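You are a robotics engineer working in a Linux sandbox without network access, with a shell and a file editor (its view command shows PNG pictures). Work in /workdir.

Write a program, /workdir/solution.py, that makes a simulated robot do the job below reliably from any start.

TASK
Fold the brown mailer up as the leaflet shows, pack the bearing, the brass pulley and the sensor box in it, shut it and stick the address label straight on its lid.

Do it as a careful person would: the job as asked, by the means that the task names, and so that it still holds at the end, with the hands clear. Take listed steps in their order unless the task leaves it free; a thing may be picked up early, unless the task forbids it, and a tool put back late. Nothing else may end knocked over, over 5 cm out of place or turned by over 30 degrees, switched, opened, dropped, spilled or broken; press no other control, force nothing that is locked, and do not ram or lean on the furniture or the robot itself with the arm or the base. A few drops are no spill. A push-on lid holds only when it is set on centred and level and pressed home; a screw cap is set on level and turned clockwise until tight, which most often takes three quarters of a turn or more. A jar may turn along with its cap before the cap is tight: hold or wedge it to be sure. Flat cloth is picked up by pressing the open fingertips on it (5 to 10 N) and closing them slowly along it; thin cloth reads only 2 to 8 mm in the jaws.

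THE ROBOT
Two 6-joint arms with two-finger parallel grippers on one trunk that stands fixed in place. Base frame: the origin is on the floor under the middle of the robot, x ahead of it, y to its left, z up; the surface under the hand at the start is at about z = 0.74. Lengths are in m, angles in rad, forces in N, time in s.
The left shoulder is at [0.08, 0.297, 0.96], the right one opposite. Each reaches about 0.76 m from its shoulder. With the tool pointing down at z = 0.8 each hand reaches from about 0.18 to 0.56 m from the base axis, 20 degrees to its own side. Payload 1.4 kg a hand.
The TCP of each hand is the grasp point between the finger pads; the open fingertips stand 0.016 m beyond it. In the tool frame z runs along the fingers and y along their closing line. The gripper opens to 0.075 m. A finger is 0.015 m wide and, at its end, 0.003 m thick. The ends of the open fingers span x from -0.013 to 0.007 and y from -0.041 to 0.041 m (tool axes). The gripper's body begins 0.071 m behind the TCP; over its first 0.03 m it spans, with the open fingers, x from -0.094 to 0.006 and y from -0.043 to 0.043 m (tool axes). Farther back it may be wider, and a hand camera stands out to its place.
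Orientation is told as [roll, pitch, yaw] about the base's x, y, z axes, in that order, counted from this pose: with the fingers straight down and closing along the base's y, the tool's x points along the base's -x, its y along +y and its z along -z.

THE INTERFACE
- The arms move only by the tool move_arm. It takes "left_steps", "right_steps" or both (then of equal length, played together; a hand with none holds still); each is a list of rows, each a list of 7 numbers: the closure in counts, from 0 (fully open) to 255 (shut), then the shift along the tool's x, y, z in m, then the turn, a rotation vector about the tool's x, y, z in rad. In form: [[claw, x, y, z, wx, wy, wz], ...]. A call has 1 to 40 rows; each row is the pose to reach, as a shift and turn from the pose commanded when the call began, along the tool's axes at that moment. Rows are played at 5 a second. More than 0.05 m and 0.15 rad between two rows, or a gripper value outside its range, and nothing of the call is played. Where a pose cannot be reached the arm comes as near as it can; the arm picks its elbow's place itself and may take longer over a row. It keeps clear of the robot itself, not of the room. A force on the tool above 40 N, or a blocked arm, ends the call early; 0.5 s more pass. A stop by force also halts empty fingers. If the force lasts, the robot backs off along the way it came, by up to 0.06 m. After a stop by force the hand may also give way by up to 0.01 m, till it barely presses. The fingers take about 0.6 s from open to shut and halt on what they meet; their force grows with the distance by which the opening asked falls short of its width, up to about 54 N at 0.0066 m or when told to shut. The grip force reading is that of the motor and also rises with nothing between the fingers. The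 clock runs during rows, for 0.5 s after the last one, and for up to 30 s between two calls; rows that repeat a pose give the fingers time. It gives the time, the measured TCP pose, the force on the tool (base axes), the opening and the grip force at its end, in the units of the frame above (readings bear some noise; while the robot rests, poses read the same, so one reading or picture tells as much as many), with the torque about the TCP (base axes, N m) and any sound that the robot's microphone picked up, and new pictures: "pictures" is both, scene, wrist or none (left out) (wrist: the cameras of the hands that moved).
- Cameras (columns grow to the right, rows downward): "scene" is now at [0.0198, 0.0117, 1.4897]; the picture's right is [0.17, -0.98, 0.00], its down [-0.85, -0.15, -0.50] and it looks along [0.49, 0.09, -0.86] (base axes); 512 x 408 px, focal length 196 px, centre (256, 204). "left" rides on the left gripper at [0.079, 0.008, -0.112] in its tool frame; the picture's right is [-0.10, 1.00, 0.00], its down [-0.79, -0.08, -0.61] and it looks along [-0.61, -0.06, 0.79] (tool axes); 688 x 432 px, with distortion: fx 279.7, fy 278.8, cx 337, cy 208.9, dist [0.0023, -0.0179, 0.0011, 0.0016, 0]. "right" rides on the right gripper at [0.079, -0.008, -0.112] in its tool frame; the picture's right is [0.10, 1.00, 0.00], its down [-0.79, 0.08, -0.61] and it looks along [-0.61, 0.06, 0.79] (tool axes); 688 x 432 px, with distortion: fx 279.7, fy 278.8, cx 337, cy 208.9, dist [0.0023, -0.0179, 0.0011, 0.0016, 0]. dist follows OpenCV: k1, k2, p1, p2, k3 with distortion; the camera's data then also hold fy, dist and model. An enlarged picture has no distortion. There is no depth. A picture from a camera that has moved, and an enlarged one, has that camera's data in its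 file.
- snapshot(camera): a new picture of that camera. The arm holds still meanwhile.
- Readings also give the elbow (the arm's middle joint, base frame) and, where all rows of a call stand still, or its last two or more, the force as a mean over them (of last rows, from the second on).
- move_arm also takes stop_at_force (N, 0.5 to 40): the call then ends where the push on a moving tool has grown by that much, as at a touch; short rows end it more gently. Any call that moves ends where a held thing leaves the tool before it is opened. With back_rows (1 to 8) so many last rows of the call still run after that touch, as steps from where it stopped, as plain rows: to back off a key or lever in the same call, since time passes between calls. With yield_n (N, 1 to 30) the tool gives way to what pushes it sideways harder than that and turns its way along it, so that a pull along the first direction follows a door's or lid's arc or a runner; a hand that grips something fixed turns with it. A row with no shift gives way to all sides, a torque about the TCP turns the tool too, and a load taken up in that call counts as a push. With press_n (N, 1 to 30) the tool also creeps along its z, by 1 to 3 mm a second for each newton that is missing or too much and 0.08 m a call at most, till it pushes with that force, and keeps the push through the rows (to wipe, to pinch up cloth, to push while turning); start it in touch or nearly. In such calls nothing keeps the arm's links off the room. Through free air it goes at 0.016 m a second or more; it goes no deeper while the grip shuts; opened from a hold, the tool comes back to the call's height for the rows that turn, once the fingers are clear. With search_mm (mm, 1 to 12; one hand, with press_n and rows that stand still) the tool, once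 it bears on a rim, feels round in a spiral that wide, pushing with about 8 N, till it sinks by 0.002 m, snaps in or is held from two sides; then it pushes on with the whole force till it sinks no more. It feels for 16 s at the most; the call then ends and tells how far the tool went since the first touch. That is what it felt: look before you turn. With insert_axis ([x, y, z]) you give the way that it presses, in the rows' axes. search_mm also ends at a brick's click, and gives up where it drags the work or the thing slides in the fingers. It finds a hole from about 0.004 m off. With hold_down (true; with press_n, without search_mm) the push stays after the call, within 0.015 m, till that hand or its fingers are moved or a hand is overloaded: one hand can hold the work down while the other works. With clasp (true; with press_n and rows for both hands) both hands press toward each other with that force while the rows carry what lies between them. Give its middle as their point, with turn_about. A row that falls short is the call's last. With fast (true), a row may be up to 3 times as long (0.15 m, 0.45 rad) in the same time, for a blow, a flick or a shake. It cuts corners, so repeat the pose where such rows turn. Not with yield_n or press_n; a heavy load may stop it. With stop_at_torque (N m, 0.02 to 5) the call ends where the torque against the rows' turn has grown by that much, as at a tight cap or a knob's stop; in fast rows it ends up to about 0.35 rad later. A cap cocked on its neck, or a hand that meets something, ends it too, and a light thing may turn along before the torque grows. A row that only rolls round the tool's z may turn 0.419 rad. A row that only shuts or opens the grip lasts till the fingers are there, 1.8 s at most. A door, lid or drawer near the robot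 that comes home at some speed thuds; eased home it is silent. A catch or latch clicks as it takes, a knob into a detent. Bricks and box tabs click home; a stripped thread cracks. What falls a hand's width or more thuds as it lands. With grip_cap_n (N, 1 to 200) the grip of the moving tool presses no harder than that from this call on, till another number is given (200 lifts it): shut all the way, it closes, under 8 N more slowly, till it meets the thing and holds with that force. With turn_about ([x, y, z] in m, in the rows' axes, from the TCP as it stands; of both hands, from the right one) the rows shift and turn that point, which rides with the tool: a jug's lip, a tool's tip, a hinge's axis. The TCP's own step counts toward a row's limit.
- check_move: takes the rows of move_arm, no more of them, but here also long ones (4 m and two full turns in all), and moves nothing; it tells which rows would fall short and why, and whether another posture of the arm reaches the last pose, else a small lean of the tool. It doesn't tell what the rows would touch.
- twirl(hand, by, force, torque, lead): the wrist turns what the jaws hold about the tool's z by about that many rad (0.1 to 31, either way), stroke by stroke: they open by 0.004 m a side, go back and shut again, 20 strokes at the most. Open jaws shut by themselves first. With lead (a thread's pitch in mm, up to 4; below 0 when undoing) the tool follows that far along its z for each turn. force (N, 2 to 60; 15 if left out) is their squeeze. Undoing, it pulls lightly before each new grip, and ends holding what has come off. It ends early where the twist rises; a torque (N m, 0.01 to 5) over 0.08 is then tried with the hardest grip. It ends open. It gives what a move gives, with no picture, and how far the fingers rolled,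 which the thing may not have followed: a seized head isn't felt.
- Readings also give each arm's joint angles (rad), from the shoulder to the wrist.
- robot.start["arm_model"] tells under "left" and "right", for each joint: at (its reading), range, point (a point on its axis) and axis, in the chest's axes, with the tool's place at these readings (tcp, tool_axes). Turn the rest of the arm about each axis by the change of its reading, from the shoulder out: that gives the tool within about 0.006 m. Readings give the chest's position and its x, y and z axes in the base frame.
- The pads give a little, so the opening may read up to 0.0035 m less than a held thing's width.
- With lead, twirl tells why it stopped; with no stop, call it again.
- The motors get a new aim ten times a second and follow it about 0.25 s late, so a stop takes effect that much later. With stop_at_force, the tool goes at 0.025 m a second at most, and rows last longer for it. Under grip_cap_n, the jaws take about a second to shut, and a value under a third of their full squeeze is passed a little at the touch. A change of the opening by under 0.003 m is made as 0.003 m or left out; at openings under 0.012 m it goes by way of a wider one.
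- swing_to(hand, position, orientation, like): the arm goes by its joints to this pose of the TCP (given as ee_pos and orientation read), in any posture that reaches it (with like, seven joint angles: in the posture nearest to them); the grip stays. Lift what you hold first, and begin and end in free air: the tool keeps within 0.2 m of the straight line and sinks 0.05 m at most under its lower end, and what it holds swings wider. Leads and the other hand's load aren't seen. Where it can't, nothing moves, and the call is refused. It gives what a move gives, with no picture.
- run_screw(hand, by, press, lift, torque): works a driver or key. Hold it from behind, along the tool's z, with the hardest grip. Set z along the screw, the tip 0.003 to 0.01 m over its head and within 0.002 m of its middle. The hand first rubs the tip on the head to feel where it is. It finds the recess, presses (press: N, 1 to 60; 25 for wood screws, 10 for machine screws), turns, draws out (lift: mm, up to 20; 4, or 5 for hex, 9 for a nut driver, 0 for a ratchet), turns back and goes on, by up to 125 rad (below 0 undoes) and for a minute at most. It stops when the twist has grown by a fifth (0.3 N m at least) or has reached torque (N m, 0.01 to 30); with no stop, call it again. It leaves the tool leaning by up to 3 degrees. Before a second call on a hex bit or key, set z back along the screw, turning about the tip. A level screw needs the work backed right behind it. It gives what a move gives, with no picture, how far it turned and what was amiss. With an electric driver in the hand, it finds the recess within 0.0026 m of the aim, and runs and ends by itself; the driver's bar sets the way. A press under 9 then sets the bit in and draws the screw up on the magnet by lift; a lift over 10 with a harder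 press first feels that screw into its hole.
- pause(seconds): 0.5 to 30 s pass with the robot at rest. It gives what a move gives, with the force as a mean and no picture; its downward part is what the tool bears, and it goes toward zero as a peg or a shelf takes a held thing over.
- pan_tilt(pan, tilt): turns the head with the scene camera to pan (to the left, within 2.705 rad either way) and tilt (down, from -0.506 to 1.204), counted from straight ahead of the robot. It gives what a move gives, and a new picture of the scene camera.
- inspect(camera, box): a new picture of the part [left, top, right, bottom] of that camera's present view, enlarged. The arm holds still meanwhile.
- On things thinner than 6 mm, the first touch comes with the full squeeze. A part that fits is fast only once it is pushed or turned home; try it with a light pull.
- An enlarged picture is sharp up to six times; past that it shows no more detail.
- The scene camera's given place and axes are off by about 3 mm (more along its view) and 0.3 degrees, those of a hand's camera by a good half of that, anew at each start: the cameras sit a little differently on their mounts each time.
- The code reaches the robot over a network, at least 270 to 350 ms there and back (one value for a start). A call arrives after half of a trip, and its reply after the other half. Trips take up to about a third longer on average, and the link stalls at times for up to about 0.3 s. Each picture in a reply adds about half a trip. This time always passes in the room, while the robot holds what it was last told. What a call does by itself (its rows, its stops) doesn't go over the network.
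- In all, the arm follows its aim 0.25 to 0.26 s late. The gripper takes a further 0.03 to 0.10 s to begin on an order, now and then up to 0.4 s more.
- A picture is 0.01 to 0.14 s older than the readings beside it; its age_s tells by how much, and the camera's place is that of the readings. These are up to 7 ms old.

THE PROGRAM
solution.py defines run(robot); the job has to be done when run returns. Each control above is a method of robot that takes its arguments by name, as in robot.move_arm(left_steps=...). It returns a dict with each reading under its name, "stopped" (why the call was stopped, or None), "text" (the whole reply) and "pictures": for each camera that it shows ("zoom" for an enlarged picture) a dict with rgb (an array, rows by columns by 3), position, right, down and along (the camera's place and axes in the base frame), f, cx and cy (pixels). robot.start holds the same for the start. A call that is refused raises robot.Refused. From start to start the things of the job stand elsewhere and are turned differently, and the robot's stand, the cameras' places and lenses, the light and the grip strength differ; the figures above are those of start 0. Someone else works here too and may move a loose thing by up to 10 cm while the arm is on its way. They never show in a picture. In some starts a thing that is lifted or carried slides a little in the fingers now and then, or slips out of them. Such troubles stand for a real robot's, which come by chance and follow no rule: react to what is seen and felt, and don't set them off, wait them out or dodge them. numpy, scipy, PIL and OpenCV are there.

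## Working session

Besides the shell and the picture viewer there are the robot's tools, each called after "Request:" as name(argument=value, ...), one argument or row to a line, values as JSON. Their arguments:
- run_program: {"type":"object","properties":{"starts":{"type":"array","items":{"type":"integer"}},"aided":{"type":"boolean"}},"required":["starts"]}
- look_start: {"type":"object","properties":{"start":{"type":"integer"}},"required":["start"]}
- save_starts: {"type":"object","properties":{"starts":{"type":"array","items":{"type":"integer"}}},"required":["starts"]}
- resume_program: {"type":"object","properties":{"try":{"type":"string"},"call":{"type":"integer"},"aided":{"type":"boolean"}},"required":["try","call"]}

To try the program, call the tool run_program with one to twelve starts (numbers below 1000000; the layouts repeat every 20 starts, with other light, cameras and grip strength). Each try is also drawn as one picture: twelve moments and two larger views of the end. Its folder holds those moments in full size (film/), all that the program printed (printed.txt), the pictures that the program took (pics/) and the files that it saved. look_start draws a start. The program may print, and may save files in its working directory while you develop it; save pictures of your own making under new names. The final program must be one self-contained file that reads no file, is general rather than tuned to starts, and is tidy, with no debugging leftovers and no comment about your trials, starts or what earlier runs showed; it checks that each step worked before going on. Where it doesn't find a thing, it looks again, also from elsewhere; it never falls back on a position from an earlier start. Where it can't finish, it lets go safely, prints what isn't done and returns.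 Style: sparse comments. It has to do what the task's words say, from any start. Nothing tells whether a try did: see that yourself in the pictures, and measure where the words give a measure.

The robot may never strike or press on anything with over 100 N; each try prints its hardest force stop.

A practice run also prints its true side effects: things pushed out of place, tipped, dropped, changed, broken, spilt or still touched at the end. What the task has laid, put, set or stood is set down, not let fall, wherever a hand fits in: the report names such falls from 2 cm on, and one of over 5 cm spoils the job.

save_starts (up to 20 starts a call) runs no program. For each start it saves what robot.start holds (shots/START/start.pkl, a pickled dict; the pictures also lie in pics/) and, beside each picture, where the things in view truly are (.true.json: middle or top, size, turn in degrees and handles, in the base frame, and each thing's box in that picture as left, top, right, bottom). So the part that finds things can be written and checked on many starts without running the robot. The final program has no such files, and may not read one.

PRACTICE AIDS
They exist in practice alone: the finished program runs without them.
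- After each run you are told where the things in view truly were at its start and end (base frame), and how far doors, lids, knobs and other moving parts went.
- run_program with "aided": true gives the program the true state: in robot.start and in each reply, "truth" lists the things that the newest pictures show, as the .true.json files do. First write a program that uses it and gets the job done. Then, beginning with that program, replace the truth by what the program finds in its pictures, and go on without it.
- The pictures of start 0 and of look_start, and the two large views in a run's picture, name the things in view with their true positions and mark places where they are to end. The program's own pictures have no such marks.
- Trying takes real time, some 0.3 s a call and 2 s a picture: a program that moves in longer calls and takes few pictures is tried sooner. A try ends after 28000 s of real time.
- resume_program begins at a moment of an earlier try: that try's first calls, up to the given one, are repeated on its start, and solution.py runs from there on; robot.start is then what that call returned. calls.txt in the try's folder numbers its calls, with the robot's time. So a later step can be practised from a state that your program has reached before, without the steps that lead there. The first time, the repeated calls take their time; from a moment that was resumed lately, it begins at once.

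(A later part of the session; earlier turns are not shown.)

```bash
cd /workdir; ls; wc -l src/*.py; cat mk; cat lg; ls runs | tail -20
```

```text
__pycache__
dev
lg
lq
mk
pics
runs
shots
solution.py
src
src_old1
src_old2
start0
wz
   269 src/a_core.py
   358 src/b_see.py
   429 src/c_fold.py
   201 src/d_pack.py
    96 src/e1.py
    86 src/e2.py
   102 src/e3.py
    88 src/e4.py
   174 src/e5.py
    26 src/e6.py
    27 src/e7.py
    24 src/e8.py
    15 src/e9.py
   447 src/e_job.py
   136 src/x_dbg.py
  2478 total
#!/bin/bash
cd /workdir; (cat src/a_core.py src/b_see.py src/c_fold.py src/d_pack.py src/e_job.py src/x_dbg.py; echo; echo "$2"; echo "def run(robot): staged(robot, STAGES, '$1')") > solution.py; python3 -m py_compile solution.py; python3 -m pyflakes solution.py 2>/dev/null | head
#!/usr/bin/env python3
import sys,glob,re
pat=sys.argv[2] if len(sys.argv)>2 else ''
for f in sorted(glob.glob('/workdir/runs/%s*/log.txt'%sys.argv[1])):
    print('##',f.split('/')[-2]); L=[re.sub(' +',' ',l) for l in open(f) if re.search(pat,l)]
    print(''.join(L[-int(sys.argv[3]):] if len(sys.argv)>3 else L),end='')
078_start1
079_start1
080_start1
081_start1
082_start1
083_start22
083_start26
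083_start27
083_start29
083_start34
083_start37
084_start22
084_start25
084_start37
085_start41
085_start42
085_start43
085_start45
085_start46
085_start47
```

```bash
cd /workdir; cat src/a_core.py
```

```text
import copy
import functools
import itertools
import re

import cv2
import numpy as np
from scipy.optimize import least_squares
from scipy.spatial.transform import Rotation

X, Y, Z = np.eye(3)
MM = 0.001
DEG = np.pi / 180
TABLE = 0.74
HANDS = ('left', 'right')
SIDE = {'left': 1, 'right': -1}
OTHER = {'left': 'right', 'right': 'left'}


class Failed(Exception):
    pass


# ---------------------------------------------------------------- geometry

DOWN = np.diag([-1.0, 1.0, -1.0])


def rot(v):
    return Rotation.from_rotvec(v).as_matrix()


def rotvec(R):
    return Rotation.from_matrix(R).as_rotvec()


def unit(v):
    return np.asarray(v, float) / np.linalg.norm(v)


def units(V):
    return V / (np.linalg.norm(V, axis=-1, keepdims=True) + 1e-12)


def wrap(a, period=2 * np.pi):
    return (a + period / 2) % period - period / 2


def heading(a):
    return np.array([np.cos(a), np.sin(a), 0.0])


def tool(yaw=0.0, lean=None, by=0.0):
    """Fingers down and turned by yaw, then the hand's body leant toward `lean`."""
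    R = rot(Z * yaw) @ DOWN
    return R if lean is None else rot(np.cross(Z, unit(lean)) * by) @ R


# ---------------------------------------------------------------- arm model

TIP = 0.016
OPEN = 0.075
WRIST = np.array([-0.044, 0.0, -0.1663 - TIP])
UPPER, FORE, CRANK, HAND = 0.264, 0.2522, 0.2402, 0.074
LIMITS = np.array([[-2.58, 3.02], [-1.536, 2.059], [0.035, 3.054],
                   [-1.536, 1.536], [-1.536, 1.536], [-2.059, 2.059]])
STIFFNESS = np.array([70.0, 75.0, 65.0, 10.0, 10.0, 10.0])


def shoulder(h):
    return np.array([0.06, 0.3 * SIDE[h], 0.96])


def forward(h, q):
    """Fingertip place, tool axes, and each joint's point and axis."""
    f = heading(-SIDE[h] * q[0])
    n = np.array([-f[1], f[0], 0.0])

    def link(a):
        return np.sin(a) * f + np.cos(a) * Z

    pitch = q[1] + q[2] + q[3]
    s = shoulder(h) + 0.02 * f
    e = s + UPPER * link(q[1])
    w = e + FORE * link(q[1] + q[2] - CRANK)
    p = w + HAND * link(pitch)
    z = np.cos(q[4]) * link(pitch) + np.sin(q[4]) * n
    a = link(pitch - np.pi / 2)
    x = -np.cos(q[5]) * a - np.sin(q[5]) * np.cross(z, a)
    R = np.column_stack([x, np.cross(z, x), z])
    return p - R @ WRIST, R, np.array([shoulder(h), s, e, w, p, p]), np.array([-SIDE[h] * Z, n, n, n, a, z])


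def inverse(h, p, R):
    """Joint angles and their least margin to a limit (negative: out of reach)."""
    w = p + R @ WRIST - shoulder(h)
    az = np.arctan2(w[1], w[0])
    f = heading(az)
    z = R[:, 2]
    pitch = np.arctan2(z @ f, z[2]) % (2 * np.pi)
    e = np.sin(pitch) * Z - np.cos(pitch) * f
    a = w @ f - 0.02 - HAND * np.sin(pitch), w[2] - HAND * np.cos(pitch)
    d = np.hypot(*a)
    bend = np.arccos(np.clip((d * d - UPPER ** 2 - FORE ** 2) / (2 * UPPER * FORE), -1, 1))
    lift = np.arctan2(*a) - np.arctan2(FORE * np.sin(bend), UPPER + FORE * np.cos(bend))
    q = np.array([-SIDE[h] * az, lift, bend + CRANK, pitch - lift - bend - CRANK,
                  np.arcsin(np.clip(z[1] * f[0] - z[0] * f[1], -1, 1)),
                  np.arctan2(R[:, 1] @ e, -R[:, 0] @ e)])
    return q, min((q - LIMITS[:, 0]).min(), (LIMITS[:, 1] - q).min(), 8 * (UPPER + FORE - d))


class Aim:
    """Where the point between the fingertips is to be, with the opening and the push to exert."""

    def __init__(self, p, R, gap, push=(0, 0, 0), twist=(0, 0, 0)):
        self.p, self.R, self.gap = np.array(p, float), R, gap
        self.push, self.twist = np.array(push, float), np.array(twist, float)

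    def but(self, shift=0.0, **new):
        a = Aim(**{**vars(self), **new})
        a.p = a.p + shift
        return a

    def toward(self, b, t):
        def mix(u, v):
            return u + (v - u) * t
        return Aim(mix(self.p, b.p), self.R @ rot(rotvec(self.R.T @ b.R) * t), mix(self.gap, b.gap),
                   mix(self.push, b.push), mix(self.twist, b.twist))


class Arms:
    """Moves the soft arms in true coordinates, allowing for joint errors and joint springs."""

    def __init__(self, robot):
        self.robot = robot
        self.reply = robot.start
        self.offset = {h: np.zeros(6) for h in HANDS}
        self.trim = {h: np.zeros(6) for h in HANDS}
        self.shift = np.zeros(3)
        self.sent, self.aim = {}, {}
        self.clicked = False
        for h in HANDS:
            self.resync(h, self.gap(h))

    def read(self, h):
        R = Rotation.from_euler('xyz', self.reply[h + '_orientation']).as_matrix() @ DOWN
        return np.array(self.reply[h + '_ee_pos']) + TIP * R[:, 2], R

    def joints(self, h):
        return inverse(h, *self.read(h))[0]

    def pose(self, h):
        p, R = forward(h, self.joints(h) + self.offset[h])[:2]
        return p + self.shift, R

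    def gap(self, h):
        return self.reply[h + '_finger_gap']

    def force(self, h):
        return np.array(self.reply[h + '_ft_force'])

    def resync(self, h, gap):
        self.sent[h] = self.read(h)
        self.aim[h] = Aim(*self.pose(h), gap)
        self.trim[h] = np.zeros(6)

    def command(self, h, a):
        q = inverse(h, a.p - self.shift, a.R)[0]
        p, _, points, axes = forward(h, q)
        load = np.cross(axes, p - points) @ a.push + axes @ a.twist
        q = q - self.offset[h] + self.trim[h] + load / STIFFNESS
        p, R = forward(h, np.clip(q, LIMITS[:, 0] + 0.01, LIMITS[:, 1] - 0.01))[:2]
        return p, R

    def swing(self, h, a):
        self.trim[h] = np.zeros(6)
        p, R = self.command(h, a)
        self.reply = self.robot.swing_to(hand=h, position=(p - TIP * R[:, 2]).tolist(),
                                         orientation=Rotation.from_matrix(R @ DOWN).as_euler('xyz').tolist())
        self.sent[h], self.aim[h] = (p, R), a.but(gap=self.aim[h].gap)

    def count(self, h, a, b, step, turn):
        was, now = self.command(h, a), self.command(h, b)
        n = max(np.linalg.norm(b.p - a.p) / step, np.linalg.norm(now[0] - was[0]) / 0.04,
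                np.linalg.norm(rotvec(was[1].T @ now[1])) / turn, np.linalg.norm(b.push - a.push) / 5)
        return max(1, int(np.ceil(n - 1e-6)))

    def plan(self, ways, step, turn):
        """Rows for each hand; ways with equally many aims keep in step."""
        legs = {h: list(zip([self.aim[h]] + way[:-1], way)) for h, way in ways.items()}
        counts = {h: [self.count(h, a, b, step, turn) for a, b in legs[h]] for h in ways}
        if len(set(map(len, ways.values()))) == 1:
            counts = dict.fromkeys(ways, np.max(list(counts.values()), 0))
        rows = {h: [] for h in ways}
        for h in ways:
            p, R = self.sent[h]
            for (a, b), n in zip(legs[h], counts[h]):
                for k in range(1, n + 1):
                    c = a.toward(b, k / n)
                    q, Q = self.command(h, c)
                    spin = rotvec(R.T @ Q)
                    far = np.linalg.norm(q - p) + TIP * np.linalg.norm(spin)
                    m = int(max(far / 0.048, np.linalg.norm(spin) / 0.145)) + 1
                    rows[h] += [(c, p + (q - p) * j / m, R @ rot(spin * j / m)) for j in range(1, m + 1)]
                    p, R = q, Q
        return rows

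    def play(self, rows, pictures, options):
        """Sends the rows; returns how many of them were played before a stop, or None if there was none."""
        n = max(map(len, rows.values()))
        for r in rows.values():
            r += r[-1:] * (n - len(r))
        for i in range(0, n, 40):
            steps = {}
            for h, r in rows.items():
                p, R = self.sent[h]
                steps[h + '_steps'] = [
                    [int(round(255 * np.clip(1 - a.gap / OPEN, 0, 1)))]
                    + (R.T @ (q - TIP * Q[:, 2] - p) + TIP * Z).tolist() + rotvec(R.T @ Q).tolist()
                    for a, q, Q in r[i:i + 40]]
            self.reply = self.robot.move_arm(pictures=pictures if i + 40 >= n else 'none', **steps, **options)
            stop = self.reply['stopped']
            self.clicked |= 'click' in self.reply['text']
            row = re.search(r'row (\d+)', stop or '')
            last = min(n, i + (int(row[1]) if row else 40)) - 1
            short = [line for line in self.reply['text'].split('\n') if 'short by' in line]
            for h, r in rows.items():
                self.aim[h], self.sent[h] = r[last][0], r[last][1:]
            for h in HANDS:
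                if stop or any(line.startswith(h) for line in short):
                    self.sent[h] = self.read(h)
            if short or stop:  #DBG
                print('!!', (stop or '')[:90], last, 'of', n, [l[:5] + l[56:220] for l in short])  #DBG
            if stop or short and i + 40 < n:
                return last
        return None

    def go(self, ways, step=0.035, turn=0.135, pictures='none', resume=2, **options):
        """Plays a list of aims for each hand given; after a stop the pushes are taken up again, a little eased."""
        rows = self.plan(ways, step, turn)
        done = self.play(rows, pictures, options)
        if done is None:
            return True
        hit = [h for h in HANDS if h + ' hand' in (self.reply['stopped'] or '')]
        was = dict(self.aim)
        for h in HANDS:
            self.resync(h, was[h].gap)
        if not resume:
            return False

        def eased(h, a):
            return a.but(push=a.push * 0.8) if h in hit and np.linalg.norm(a.push) > 9 else a

        again = {h: [was[h].but(push=was[h].push / 5), eased(h, was[h])] for h in HANDS if h in ways or was[h].push.any()}
        for h in again:
            again[h] += [eased(h, a) for a, _, _ in rows[h][done:]] if h in ways else again[h][-1:] * (max(map(len, rows.values())) - done)
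        return self.go(again, step, turn, pictures, resume - 1, **options)

    def settle(self, *hands, within=1.2 * MM, tries=2, **options):
        """Trims away the lag that friction leaves in free air."""
        for _ in range(tries):
            off = [h for h in hands if np.linalg.norm(self.pose(h)[0] - self.aim[h].p) > within]
            if not off:
                return
            for h in off:
                a = self.aim[h]
                lag = inverse(h, a.p - self.shift, a.R)[0] - self.offset[h] - self.joints(h)
                self.trim[h] = np.clip(self.trim[h] + lag, -0.025, 0.025)
            self.go({h: [self.aim[h]] for h in off}, **options)
```

```bash
cd /workdir; cat src/c_fold.py
```

```text
# ---------------------------------------------------------------- folding

def polar(angle):
    return np.array([np.cos(angle * DEG), np.sin(angle * DEG)])


def span(a, b, step):
    return np.linspace(a, b, int(np.ceil(abs(b - a) / step)) + 1)


def blend(t, keys):
    return np.array([np.interp(t, list(keys), column) for column in zip(*keys.values())])


class Folder:
    """Folds the mailer. Places are in mm: toward the hand's own side, toward the lid, and up."""

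    def __init__(self, arms, box):
        self.arms, self.box = arms, box
        self.rise = {h: 0.0 for h in HANDS}

    def axes(self, h):
        return self.box.R * [-SIDE[h], 1, 1]

    def place(self, h, at, R, gap, push, finger):
        """The aim that puts the middle of the fingertips, or the tip toward `finger`, at this place."""
        M = self.axes(h)
        lever = np.zeros(3) if finger is None else R[:, 1] * np.sign(R[:, 1] @ M @ finger) * gap * MM / 2
        p = self.box.centre + M @ at * MM + Z * self.rise[h]
        return Aim(p - lever, R, gap * MM, M @ push, np.cross(lever, M @ push))

    def aim(self, h, at, pose, gap=0, push=(0, 0, 0), finger=None):
        """pose: the camera's turn from the front to the hand's own side, then the leans to that side and the front."""
        yaw, out, front = np.array(pose) * DEG
        lean = self.axes(h) @ [np.tan(out), 1e-9 - np.tan(front), 0]
        R = tool(self.box.yaw + np.pi / 2 - SIDE[h] * yaw, lean, np.arctan(np.linalg.norm(lean)))
        corner = max(4 * R[2, 0], -6 * R[2, 0]) + 2.5 * abs(R[2, 1])
        return self.place(h, at + corner * Z, R, gap, push, finger)

    def slanted(self, h, at, up, edge, push=(0, 0, 0), gap=0, finger=None):
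        """Fingers that slant along `up`, their pads along `edge` and the camera away from it."""
        M, up = self.axes(h), unit(up)
        x = M @ unit((up @ edge) * up - edge)
        return self.place(h, at, np.column_stack([x, np.cross(x, M @ up), -M @ up]), gap, push, finger)

    def touched(self, h, sunk=3):
        """Takes the height at which the fingertip bears as the true one."""
        a = self.arms.aim[h]
        self.rise[h] += np.clip(self.arms.pose(h)[0][2] - a.p[2] - sunk * MM - 0.1 * MM * a.push[2], -8 * MM, 8 * MM)

    def hold(self, h, u, v, pose, force=18):
        a = self.aim(h, (u, v, 2.6), pose)
        return [a.but(Z * z * MM) for z in (70, 22, 11, 7, 3.5, 0)] + [a.but(push=-Z * f) for f in (1, 2, 4, force)]

    def land(self, h, at, pose, gap=0, finger=None):
        a = self.aim(h, (*at, 0), pose, gap, finger=finger)
        return ([a.but(Z * z * MM) for z in (70, 22, 11, 7, 3.5, 0, -3)]
                + [self.aim(h, (*at, -3), pose, gap, (0, 0, -f), finger) for f in (1, 2, 4)])

    def clear(self, h, by=0.07):
        a = self.arms.aim[h].but(push=0 * Z, twist=0 * Z)
        return [a, a.but(Z * by)]

    def pry(self, h, hinge, length, pose, thrust, lift, angle):
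        """Presses a pad on the edge of a flat panel and turns the panel up by friction."""
        A = self.arms
        hinge = np.array([*hinge, 0.0])

        def at(t, out=0.0, push=(0, 0), spin=(0, 0)):
            c, s = polar(t)
            radial, across = s * Z + c * X, c * Z - s * X
            f = -push[0] * X - push[1] * Z - spin[0] * radial + spin[1] * across
            return self.aim(h, hinge + (length + out) * radial, pose, 70, f, X)

        def turning(angles):
            return [at(t, spin=(thrust * (1 - t / 300), lift * min(1, 0.15 + t / 12))) for t in angles]

        first = 390 / length
        for attempt in range(5):
            if attempt:
                A.go({h: [at(12), at(12, 11)] + self.land(h, (hinge + (length + 11) * X)[:2], pose, 70, X)[2:]})
            self.touched(h)
            way = [at(0, s, (f, 5)) for s, f in ((10, 1), (10, 2), (8, 3), (4, 3.5), (0, 3.5), (0, 4.5))]
            way += [at(0, 0, (f, 5)) for f in span(5.5, max(5.5, thrust), 2)]
            way += [at(0, 0, (thrust, down)) for down in (3, 1, 0)]
            A.go({h: way + turning(first * np.array([0.12, 0.37, 0.62, 1]))})
            self.note('edge', h, OTHER[h])
            if (at(0).p - A.pose(h)[0]) @ self.axes(h) @ X < 0.022:
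                break
        return turning(span(1.6 * first, angle, 0.9 * first)), [at(angle - 8, spin=(thrust / 3, lift / 3)), at(angle - 15, 2), at(angle - 15, 14)]

    def pinch(self, h, grip, wide, force):
        """Comes from the side to a panel that has been turned up a little, and shuts the jaws on it."""
        side, under = self.axes(h) @ X, grip.R[:, 1] * SIDE[h]
        way = [grip.but(side * u * MM + Z * z * MM - under * 0.008, gap=wide * MM + 0.016)
               for u, z in ((36, 30), (36, 8), (34, 0), (22, 0), (10, 0))]
        self.arms.go({h: way + [grip.but(gap=wide * MM)] + [grip] * 5}, grip_cap_n=force)

    def on_ear(self, h, wall, push=0.0):
        """The aim for jaws that hold a front ear, with the front wall at this angle."""
        c, s = polar(wall)
        t, n = np.array([0, -c, s]), np.array([0, s, c])
        up = unit([0.64 - 0.12 * s, 0.2, 0.75])
        w = unit(up - (up @ t) * t)
        return self.slanted(h, (85, -51.5, 1.3) + 36 * t + 17 * w, up, -t, push * (n - 0.5 * X))

    def front_wall(self, h):
        """Turns up an ear and lifts the front wall by it."""
        A, o = self.arms, OTHER[h]
        pose = (-5, 7, 4)
        A.go({h: [self.aside(h)] + self.land(h, (144, -72), pose, 70, X), o: self.hold(o, 36, -24, (50, 32, -4), 21)})
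        up, off = self.pry(h, (85, -72), 48.3, pose, 6, 3, 48)
        A.go({h: up + up[-1:] + off})
        self.pinch(h, self.on_ear(h, 0), 24, 18)
        self.note('ear pinched', h, o, look=(85, -70))
        way = [self.on_ear(h, t, min(7, t / 3)) for t in span(6, 56, 7)]
        A.go({h: way + way[-1:]})
        self.note('lifted', h, o, look=(85, -70))
        free = self.on_ear(h, 24).but(gap=0.024)
        A.go({h: [self.on_ear(h, 38, 2), self.on_ear(h, 24), free, free, free.but(-free.R[:, 2] * 0.04)]}, grip_cap_n=200)

    def on_wall(self, h, wall, gap=0, push=(0, 0), depth=24, u=72):
        """The aim for jaws astride the end of the front wall, the outer pad on its top edge."""
        t, n = np.array([0, *polar(180 - wall)]), np.array([0, *polar(90 - wall)])
        hand = np.array([0, *polar(180 - max(wall, 72))])
        slant = np.interp(wall, (40, 76), (32, 41)) * DEG
        p = (u, -51.5, 1.3) + 54 * t - depth * hand - 1.3 * n * (gap > 0)
        return self.slanted(h, np.maximum(p, (0, -200, 6)), np.cos(slant) * hand + np.sin(slant) * X, -X, (0, *push), gap, -Y)

    def front_over(self, h):
        """Gets behind the front wall, pushes it up, then grips it and bends it over."""
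        A, o = self.arms, OTHER[h]
        if not A.aim[o].push.any():
            A.go({o: self.hold(o, 36, -24, (50, 32, -4), 21)})
        start = self.on_wall(h, 15, 70).but(-self.axes(h) @ Y * 0.012)
        way = [self.aim(h, (115, -85, 80), (45, 28, 8), 70), start.but(Z * 0.055), start.but(Z * 0.015), start]
        way += [self.on_wall(h, 18, 70, (2, 0)), self.on_wall(h, 20, 70, (5, 1))]
        for t in span(26, 76, 8):
            thrust, across = np.interp(t, (35, 70), (4.5, 0)), np.interp(t, (20, 34, 76), (1.5, 4.5, 5.5))
            push = across * polar(90 - t) - thrust * polar(180 - t)
            way.append(self.on_wall(h, t, np.interp(t, (30, 76), (70, 34)), push, np.interp(t, (35, 76), (20, 24))))
        A.go({h: way + way[-1:]})
        self.note('pushed', h, o, look=(0, -51))
        A.go({h: [self.on_wall(h, 76, 20, (4, 0)), self.on_wall(h, 78, 0, (2, -1))] + [self.on_wall(h, 80, 0, (0, -3))] * 4})
        self.note('gripped', h, o, look=(0, -51))
        A.go({o: self.clear(o, 0.03) + [self.aside(o)]})
        way = [self.on_wall(h, t, 0, (0, -5)).but(twist=-0.3 * self.box.u) for t in span(86, 144, 8)]
        A.go({h: way + way[-1:]})
        self.note('bent', h, look=(0, -51))
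        free = self.on_wall(h, 82).but(gap=0.03)
        way = [self.on_wall(h, t, 0, (0, -3)) for t in span(130, 82, 12)]
        A.go({h: way + [free, free, free.but(Z * 0.05)]})
        self.note('released', h, look=(0, -51))

    def on_wing(self, h, wall, push=(0, 0)):
        """The aim for jaws that hold a wing, with the back wall and the lid at this angle."""
        t = np.array([0, *polar(min(wall * 1.04, 137))])
        up = unit([0.66, -0.28, 0.7])
        p = np.array([77, *((51.5, 1.3) + 53 * polar(wall))]) + 58 * t + 30 * unit(up - (up @ t) * t) - 8 * up
        return self.slanted(h, p, up, t, (0, *push))

    def press_wall(self, h, end, wall, force=0.0, above=0.0):
        """The aim for a fingertip on the outside of the back (end 1) or front (end -1) wall, bent far over."""
        v, z = (51.5, 1.3) + 43 * polar(wall) + 1.3 * polar(wall - 90)
        return self.aim(h, (45, v * end, z + above), (90, 28, -15 * end), 0, (0, 0, -force))

    def back_wall(self, h):
        """Turns up a wing of the lid, and by it bends the back wall over."""
        A, o = self.arms, OTHER[h]
        pose = (-10, 6, 18)
        A.go({h: self.land(h, (133, 166), pose, 70, X), o: self.clear(o, 0.04) + self.hold(o, 55, 150, (35, 24, 24))})
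        up, off = self.pry(h, (77, 166), 45, pose, 6.5, 3.5, 55)
        A.go({h: up + up[-1:] + off})
        self.pinch(h, self.on_wing(h, 0), 28, 14)
        self.note('wing pinched', h, o)
        A.go({o: self.clear(o, 0.05) + self.hold(o, 40, 5, (80, 21, 3), 21)})
        way = [self.on_wing(h, t, min(3.5, t / 6) * polar(90 + t)) for t in span(6, 74, 10)]
        A.go({h: way + [self.on_wing(h, t) for t in (62, 50, 38)]})
        A.go({o: self.clear(o, 0.06) + self.hold(o, 132, -5, (-15, 32, 6), 22)})
        self.note('moved', h, o)
        way = [self.on_wing(h, t, t / 32 * polar(np.interp(t, (0, 105, 136), (90, 195, 265)))).but(-Z * 0.004 * (t < 110))
               for t in span(50, 136, 10)]
        A.go({h: way + way[-1:]})
        self.note('wall 136', h, o, look=(0, 51))
        beside = self.aim(o, (145, 15, 65), (30, 32, -8))
        A.go({o: self.clear(o, 0.02) + [beside, self.press_wall(o, 1, 135, 0, 35), self.press_wall(o, 1, 135, 0, 5)]})
        presses = (138, 1), (143, 3), (148, 6), (153, 9), (157, 10), (160, 12), (163, 14), (166, 16), (168, 17), (168, 17), (168, 17)
        A.go({h: [self.on_wing(h, t, (0, -2)) for t, _ in presses], o: [self.press_wall(o, 1, t, f) for t, f in presses]})
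        self.note('pressed', h, o, look=(0, 51))
        A.go({h: [self.on_wing(h, t, (0, -2.5)) for t in (160, 148, 136, 136, 136)],
              o: [self.press_wall(o, 1, 160, 8), self.press_wall(o, 1, 148, 2), self.press_wall(o, 1, 135), self.press_wall(o, 1, 135, 0, 35), beside]})
        A.go({o: [self.aside(o)]})
        way = [self.on_wing(h, t, (0, (90 - t) / 15)) for t in span(126, 90, 12)]
        free = way[-1].but(gap=0.03)
        A.go({h: way + [free, free, free.but(-free.R[:, 2] * 0.05)]}, grip_cap_n=200)
        self.note('released', h, o, look=(0, 51))

    def steady(self, h, box=None, depth=26, u=56):
        """Grips the front wall, slides the mailer to a new place and presses it down there."""
        def at(wall, gap=0, down=0):
            return self.on_wall(h, wall, gap, (0, -down), depth, u)
        wide = at(82).but(gap=0.04)
        way = [self.aside(h), wide.but(Z * 0.05), wide] + [at(82)] * 4
        self.box = box or self.box
        self.arms.go({h: way + [at(84)] * 2 + [at(86, 0, 4), at(88, 0, 16)]}, step=0.02)

    def aside(self, h):
        return self.aim(h, (165, -20, 110), (30, 15, 8))

    def ear(self, h, end):
        """Sweeps an ear of the back (end 1) or front (end -1) wall round till it nearly meets its wall."""
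        A = self.arms
        poses = ({-30: (10, 52, 24), 30: (10, 52, 34), 68: (15, 52, 38), 85: (45, 47, 38), 100: (75, 46, 32), 115: (90, 44, 26)}
                 if end > 0 else {0: (55, 28, 18), 75: (75, 32, 10), 150: (82, 45, -5)})

        def at(t, r=36, push=0.0):
            u, v = (85, 56 if end > 0 else 53) + r * polar(-t) + 4 * polar(90 - t)
            f = push * polar(-90 - t)
            return self.aim(h, (u, v * end, 19 if end > 0 else 14), blend(t, poses), 0, (f[0], f[1] * end, 0))

        side = self.axes(h) @ X
        start = at(-30, 42)
        A.go({h: [start.but(side * 0.04 + Z * 0.06), start.but(side * 0.03 + Z * 0.01), start]})
        self.note('ear start', h)
        way = [at(t, 38, max(0, t / 110, (t - 110) / 16)) for t in span(-10, 156, 15)]
        A.go({h: way + way[-1:]})
        self.note('ear over', h, look=(85, 0))
        way = [at(t) for t in span(135, 75, 20)]
        A.go({h: way + [way[-1].but(side * 0.03 + Z * 0.05)]})
        self.note('ear free', h, look=(85, 0))

    def front_ear(self, h):
        self.ear(h, -1)

    def back_ear(self, h):
        self.ear(h, 1)

    def upright(self, h):
        """Pulls the back wall upright by its ear."""
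        def at(wall, gap=0, push=0, u=85):
            v, z = (51.5, 1.3) + 30 * polar(wall) + 25 * polar(wall + 90)
            return self.aim(h, (u, v, z - 3), (0, 0, wall - 47), gap, (0, -push / 4, -push)).but(twist=self.box.u * push / 35)
        A = self.arms
        wide = at(72, 50, u=88)
        A.go({h: [wide.but(Z * 0.06 - self.box.v * 0.02), wide.but(Z * 0.02), wide, at(72, 20)] + [at(72)] * 4}, grip_cap_n=200)
        A.go({h: [at(77, 0, 3), at(83, 0, 6), at(89, 0, 9)] + [at(94, 0, 11)] * 3})
        self.note('ear down', h, look=(85, 0))
        free = at(90, 30)
        A.go({h: [at(90, 0, 3), at(90)] + [free] * 3 + [free.but(Z * 0.05 - self.box.v * 0.03)]})
        self.note('let go', h, look=(85, 0))

    def let_go(self, h, gap=0.03, by=0.07):
        a = self.arms.aim[h].but(push=0 * Z, twist=0 * Z)
        self.arms.go({h: [a] + [a.but(gap=gap)] * 3 + [a.but(-a.R[:, 2] * by, gap=gap), self.aside(h)]}, grip_cap_n=200)

    def side_top(self, h):
        """Turns up the inner wall of a side and bends it well over."""
        A, v, pose = self.arms, -30, (-6, 6, 20)
        A.go({h: self.land(h, (212, v), pose, 70, X)})
        way = self.pry(h, (125, v), 75.5, pose, 4, 2, 30)[0]
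        way += [self.aim(h, (u, v, z), pose, 70, (-f, 0, 0), X) for u, z, f in ((170, 42, 2), (150, 44, 1.5), (128, 44, 1.5), (112, 41, 1))]
        way += [self.aim(h, (105, v, 34), pose, 70, (-0.5, 0, -1), X)] * 2
        A.go({h: way})
        self.note('top bent', h, look=(120, 0))
        A.go({h: [self.aim(h, (u, v, z), pose, 70, finger=X) for u, z in ((118, 52), (140, 70), (165, 85))]})
        self.note('top free', h, look=(120, 0))

    def side_wall(self, h):
        """Shovels the outer wall up, then squeezes the inner wall down over the ears till its tab is in the slot."""
        A, v = self.arms, -20

        def at(u, z, out, gap, push=(0, 0)):
            return self.aim(h, (u, v, z), (0, out, 22), gap, (push[0], 0, push[1]), X)

        way = [at(185, 50, 42, 75)] + self.land(h, (160, v), (0, 42, 22), 75, X)[1:]
        A.go({h: way})
        self.touched(h)
        way = [at(u, 0, 42, 75, (-f, -1.5)) for u, f in ((156, 1), (150, 2), (144, 3), (140, 4), (139, 5))]
        for t in (3, 7, 12, *span(19, 92, 10)):
            thrust, across = np.interp(t, (20, 60), (5, 0.5)), np.interp(t, (0, 25, 90), (0.5, 3, 4))
            u, z = (88.3, 1.3) + np.interp(t, (10, 50), (50, 43)) * polar(t) + 2 * polar(t - 90)
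            way.append(at(u, z, 42, 75, across * polar(t + 90) - thrust * polar(t)))
        A.go({h: way + way[-1:]})
        self.note('side up', h, look=(85, 0))

    def side_down(self, h):
        """Squeezes the inner wall down over the ears, then drags it lower till its tab clicks into the slot."""
        A, v = self.arms, -20

        def at(u, z, out, gap, push=(0, 0)):
            return self.aim(h, (u, v, z), (0, out, 22), gap, (push[0], 0, push[1]), X)

        A.go({h: [at(90, z, out, gap, (-f, -d)) for z, out, gap, f, d in (
            (44, 40, 56, 4, 0), (44, 34, 44, 4, 0), (40, 27, 42, 3.5, 0.5), (35, 20, 40, 3, 1.5), (26, 10, 38, 2, 3), (18, 2, 36, 1, 3))]})
        A.clicked = False
        for attempt in range(4):
            A.go({h: [self.on_side(h, 30, 0, 19, -10)] * 2 + [self.on_side(h, 0, 0, 19, -10)] * 5
                  + [self.on_side(h, 0, 0, 19, out) for out in (-4, 3, 3, 0, 0)]}, grip_cap_n=200)
            self.note('squeezed', h, look=(85, 0))
            if A.gap(h) < 0.012:
                way = [self.on_side(h, 0, 7 + roll / 2 + 2 * attempt, 19, -roll).but(twist=SIDE[h] * self.box.v * roll / 8.5)
                       for roll in (4, 8, 12, 15, 15, 15)]
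                A.go({h: way})
                self.note('rolled', h, look=(85, 0))
                A.go({h: [way[-1].but(gap=0.012), way[2].but(gap=0.02), self.on_side(h, 30, 0, 19, -8), self.on_side(h, 30)]})
                if A.clicked:
                    return
        raise Failed('a side wall does not latch')

    def on_side(self, h, gap=0, down=0, z=26, out=0):
        return self.aim(h, (85 - out / 2, -20, z), (0, out, 22), gap, (0, 0, -down))

    def hold_side(self, h, box=None):
        """Grips a finished side wall, slides the mailer to a new place and presses it down there."""
        self.arms.go({h: [self.on_side(h, 30)] + [self.on_side(h)] * 5}, grip_cap_n=200)
        self.box = box or self.box
        way = [self.on_side(h, 0, f).but(twist=SIDE[h] * self.box.v * f / 30) for f in (0, 0, 4, 12)]
        self.arms.go({h: way}, step=0.02)

    def by_wing(self, h, u, v, gap, push=(0, 0, 0), z=110):
        """The aim for jaws that come from the side, astride the upright lid; the left ones pass under the tuck flap."""
        up, edge = ((0.83, 0.03, 0.56), -Z) if h == 'left' else ((0.76, -0.03, 0.65), Z)
        return self.slanted(h, (u, 53 + v, z), up, edge, push, gap)

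    def hold_lid(self, h):
        way = [self.aside(h), self.by_wing(h, 150, 0, 44, z=150), self.by_wing(h, 125, 0, 44), self.by_wing(h, 56, 0, 44)]
        self.arms.go({h: way + [self.by_wing(h, 56, 0, 0)] * 6 + [self.by_wing(h, 56, 0, 0, (0, 0, -7))]}, grip_cap_n=200)

    def wing(self, h):
        """Sweeps a wing forward with one finger till it is inside the jaws."""
        path = (145, 22, 0, 0), (113, 20, 0, 0), (112, 0, 0, 1), (108, -18, 1, 2), (96, -30, 1.5, 1.5), (78, -33, 2, 0), (64, -31, 2, -0.5), (52, -27, 2, 0)
        self.arms.go({h: [self.by_wing(h, 145, 0, 54, z=125)] + [self.by_wing(h, u, v + 27, 54, (-inward, -forward, 0)) for u, v, inward, forward in path]})
        self.note('wing over', h, OTHER[h], look=(85, 50))

    def first_wing(self, h):
        """Squeezes the wing so far that it springs back square."""
        A = self.arms
        self.wing(h)
        A.go({h: [self.by_wing(h, 51, -7, 17, (-1, 0, 0))] * 5}, grip_cap_n=200)
        A.go({h: [self.by_wing(h, u, -8, 44, z=z) for u, z in ((52, 110), (56, 110), (85, 110), (110, 125))] + [self.aside(h)]})
        self.note('wing free', h, OTHER[h], look=(85, 50))

    def last_wing(self, h):
        """Folds the second wing while the other hand holds the tuck flap, then holds the lid through it."""
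        A, o = self.arms, OTHER[h]
        way = [self.aside(o).but(Z * 0.09)] + [self.on_lid(o, 89, along, 0, gap) for along, gap in ((165, 36), (112, 36))]
        A.go({o: way + [self.on_lid(o, 89, 112)] * 5 + [self.on_lid(o, 89, 112, push=(-8, 0))]})
        self.note('flap pinched', h, o, look=(0, 50))
        A.go({h: [self.by_wing(h, 56, 0, gap) for gap in (0, 30, 44, 44)]})
        self.wing(h)
        A.go({h: [self.by_wing(h, 51, -7, 17, (-1, 0, 0))] * 2 + [self.by_wing(h, 52, -1.3, 0)] * 4 + [self.by_wing(h, 52, -1.3, 0, (0, 0, -7))]})
        self.note('wing squeezed', h, o, look=(85, 50))
        A.go({o: [self.on_lid(o, 89, along, 0, gap) for along, gap in ((112, 0), (112, 30), (112, 30), (165, 30))]})

    def on_lid(self, h, lid, along, over=0.0, gap=0, push=(0, 0), lean=None, finger=None):
        """The aim for jaws at the lid's far edge; `lid` is its slope, `along` and `over` count from its hinge."""
        t, n = np.array([0, *polar(180 - lid)]), np.array([0, *polar(90 - lid)])
        hand = t if lean is None else np.array([0, *polar(90 + lean)])
        return self.slanted(h, (-10, 52.3, 54.5) + along * t + over * n, hand + 0.85 * X, -X, push[0] * t + push[1] * n, gap, finger)

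    def flap(self, h):
        """Pushes the tuck flap over with one finger while the other hand holds the lid, and stays on it."""
        A, o = self.arms, OTHER[h]
        held, rest = A.aim[o], A.pose(o)[0]
        force, t, r, give = 6.5, 0.0, 38.0, 0.0

        def at(angle, force):
            up, front = r * polar(angle)
            return self.on_lid(h, 89, 100 + up, 3 - front - give, 54, force * polar(-90 - angle), finger=-Y)

        def against(way):
            return [held.but(push=held.push - self.box.v * f, twist=self.box.u * f * 0.06) for f in (a.push @ self.box.v for a in way)]

        start = self.on_lid(h, 89, 100 + r, 18, 54, finger=-Y)
        A.go({h: [start.but(Z * 0.032), start]})
        A.settle(h)
        way = [at(0, 2), at(0, 4.5)]
        for _ in range(14):
            way += [at(t + ahead, force) for ahead in (6, 12, 12)]
            A.go({h: way, o: against(way)})
            give = np.clip(2 * (rest - A.pose(o)[0]) @ self.box.v / MM, -6, 10)
            tip = (A.pose(h)[0] - self.on_lid(h, 89, 100, 3 - give, 54, finger=-Y).p) / MM
            tip = np.array([tip[2], -tip @ self.box.v - 0.3 * force])
            was, t, way = t, np.arctan2(tip[1], tip[0]) / DEG, []
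            r = np.clip(np.linalg.norm(tip), 33, 38)
            self.note('flap %.0f r %.0f give %.0f force %.1f' % (t, np.linalg.norm(tip), give, force), h, o, look=(0, 50))
            force = min(force + np.clip((was + 13 - t) / 8, -1.2, 1.5), 15)
            if t > 78:
                break
        A.go({h: self.squeeze_flap(h), o: [held]}, grip_cap_n=200)
        self.note('flap held', h, o, look=(0, 50))

    def squeeze_flap(self, h):
        return [self.on_lid(h, 89, along, 1.5, gap, (-f, 0), finger=Y) for along, gap, f in
                ((96, 42, 7), (91, 36, 7), (84, 30, 7), (78, 24, 6), (78, 16, 4), (78, 16, 2), (78, 16, 1), (78, 16, 1))]

    def shut(self, h):
        """Squeezes the tuck flap, lowers the lid by it and lets the flap spring out behind the front wall."""
        A = self.arms
        o = OTHER[h]
        A.go({o: [self.by_wing(o, u, -5, gap) for u, gap in ((52, 0), (52, 14), (52, 14), (75, 16), (100, 20), (135, 20))] + [self.aside(o)]})
        self.note('flap squeezed', h, look=(0, 50))
        way = [self.on_lid(h, t, 78, 1.5, 16, finger=Y).but(push=-Z * 4, twist=self.box.u * 0.15) for t in span(84, 37, 10)]
        A.go({h: way + way[-1:]})
        self.note('lowered', h, look=(0, 0))
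        A.go({h: [self.on_lid(h, t, 78, 1.3, gap, (0, -3), lean, Y) for t, lean, gap in
                  ((31, 52, 16), (26, 48, 19), (21, 45, 19), (15, 42, 22), (15, 42, 22))]})
        self.note('entered', h, look=(0, 0))
        A.go({h: [self.on_lid(h, t, 78, 1.3, gap, (0, -3.5), lean, Y) for t, lean, gap in ((14, 30, 31), (13, 15, 44), (12, 8, 56))]})
        self.note('unrolled', h, look=(0, 0))
        A.go({h: [self.on_lid(h, t, 78, 1.3, 56, (0, -f), 8, Y) for t, f in ((10, 5), (4, 7), (0, 9), (-1, 10), (-1, 10))]})
        self.note('home', h, look=(0, 0))
        A.go({h: self.clear(h, 0.12) + [self.aside(h).but(Z * 0.08)]})
        self.note('off', h, look=(0, 0))

    def press_lid(self, h):
        a = self.aim(h, (0, -36, 51), (90, 25, 5))
        way = [a.but(Z * z * MM) for z in (70, 45, 35, 28, 22, 16, 11, 7, 3.5, 0)] + [a.but(push=-Z * f) for f in (2, 4, 7, 7, 3, 1.5, 0)]
        self.arms.go({h: way + [a.but(Z * z * MM) for z in (3, 6, 10, 15, 20, 30, 40, 70)] + [self.aside(h)]})

    def shove(self, box):
        """Pushes the mailer on to a new place with a fingertip of each hand on its front wall."""
        def way(h, places):
            return [self.aim(h, (60, v, z), (90, 22, 8)) for v, z in places]
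        ways = {h: [self.aside(h)] + way(h, ((-76, 90), (-74, 32), (-58, 30))) for h in HANDS}
        self.box = box
        self.arms.go({h: ways[h] + way(h, ((-57, 30), (-57, 30), (-72, 32), (-75, 90))) + [self.aside(h)] for h in HANDS}, step=0.02)
```

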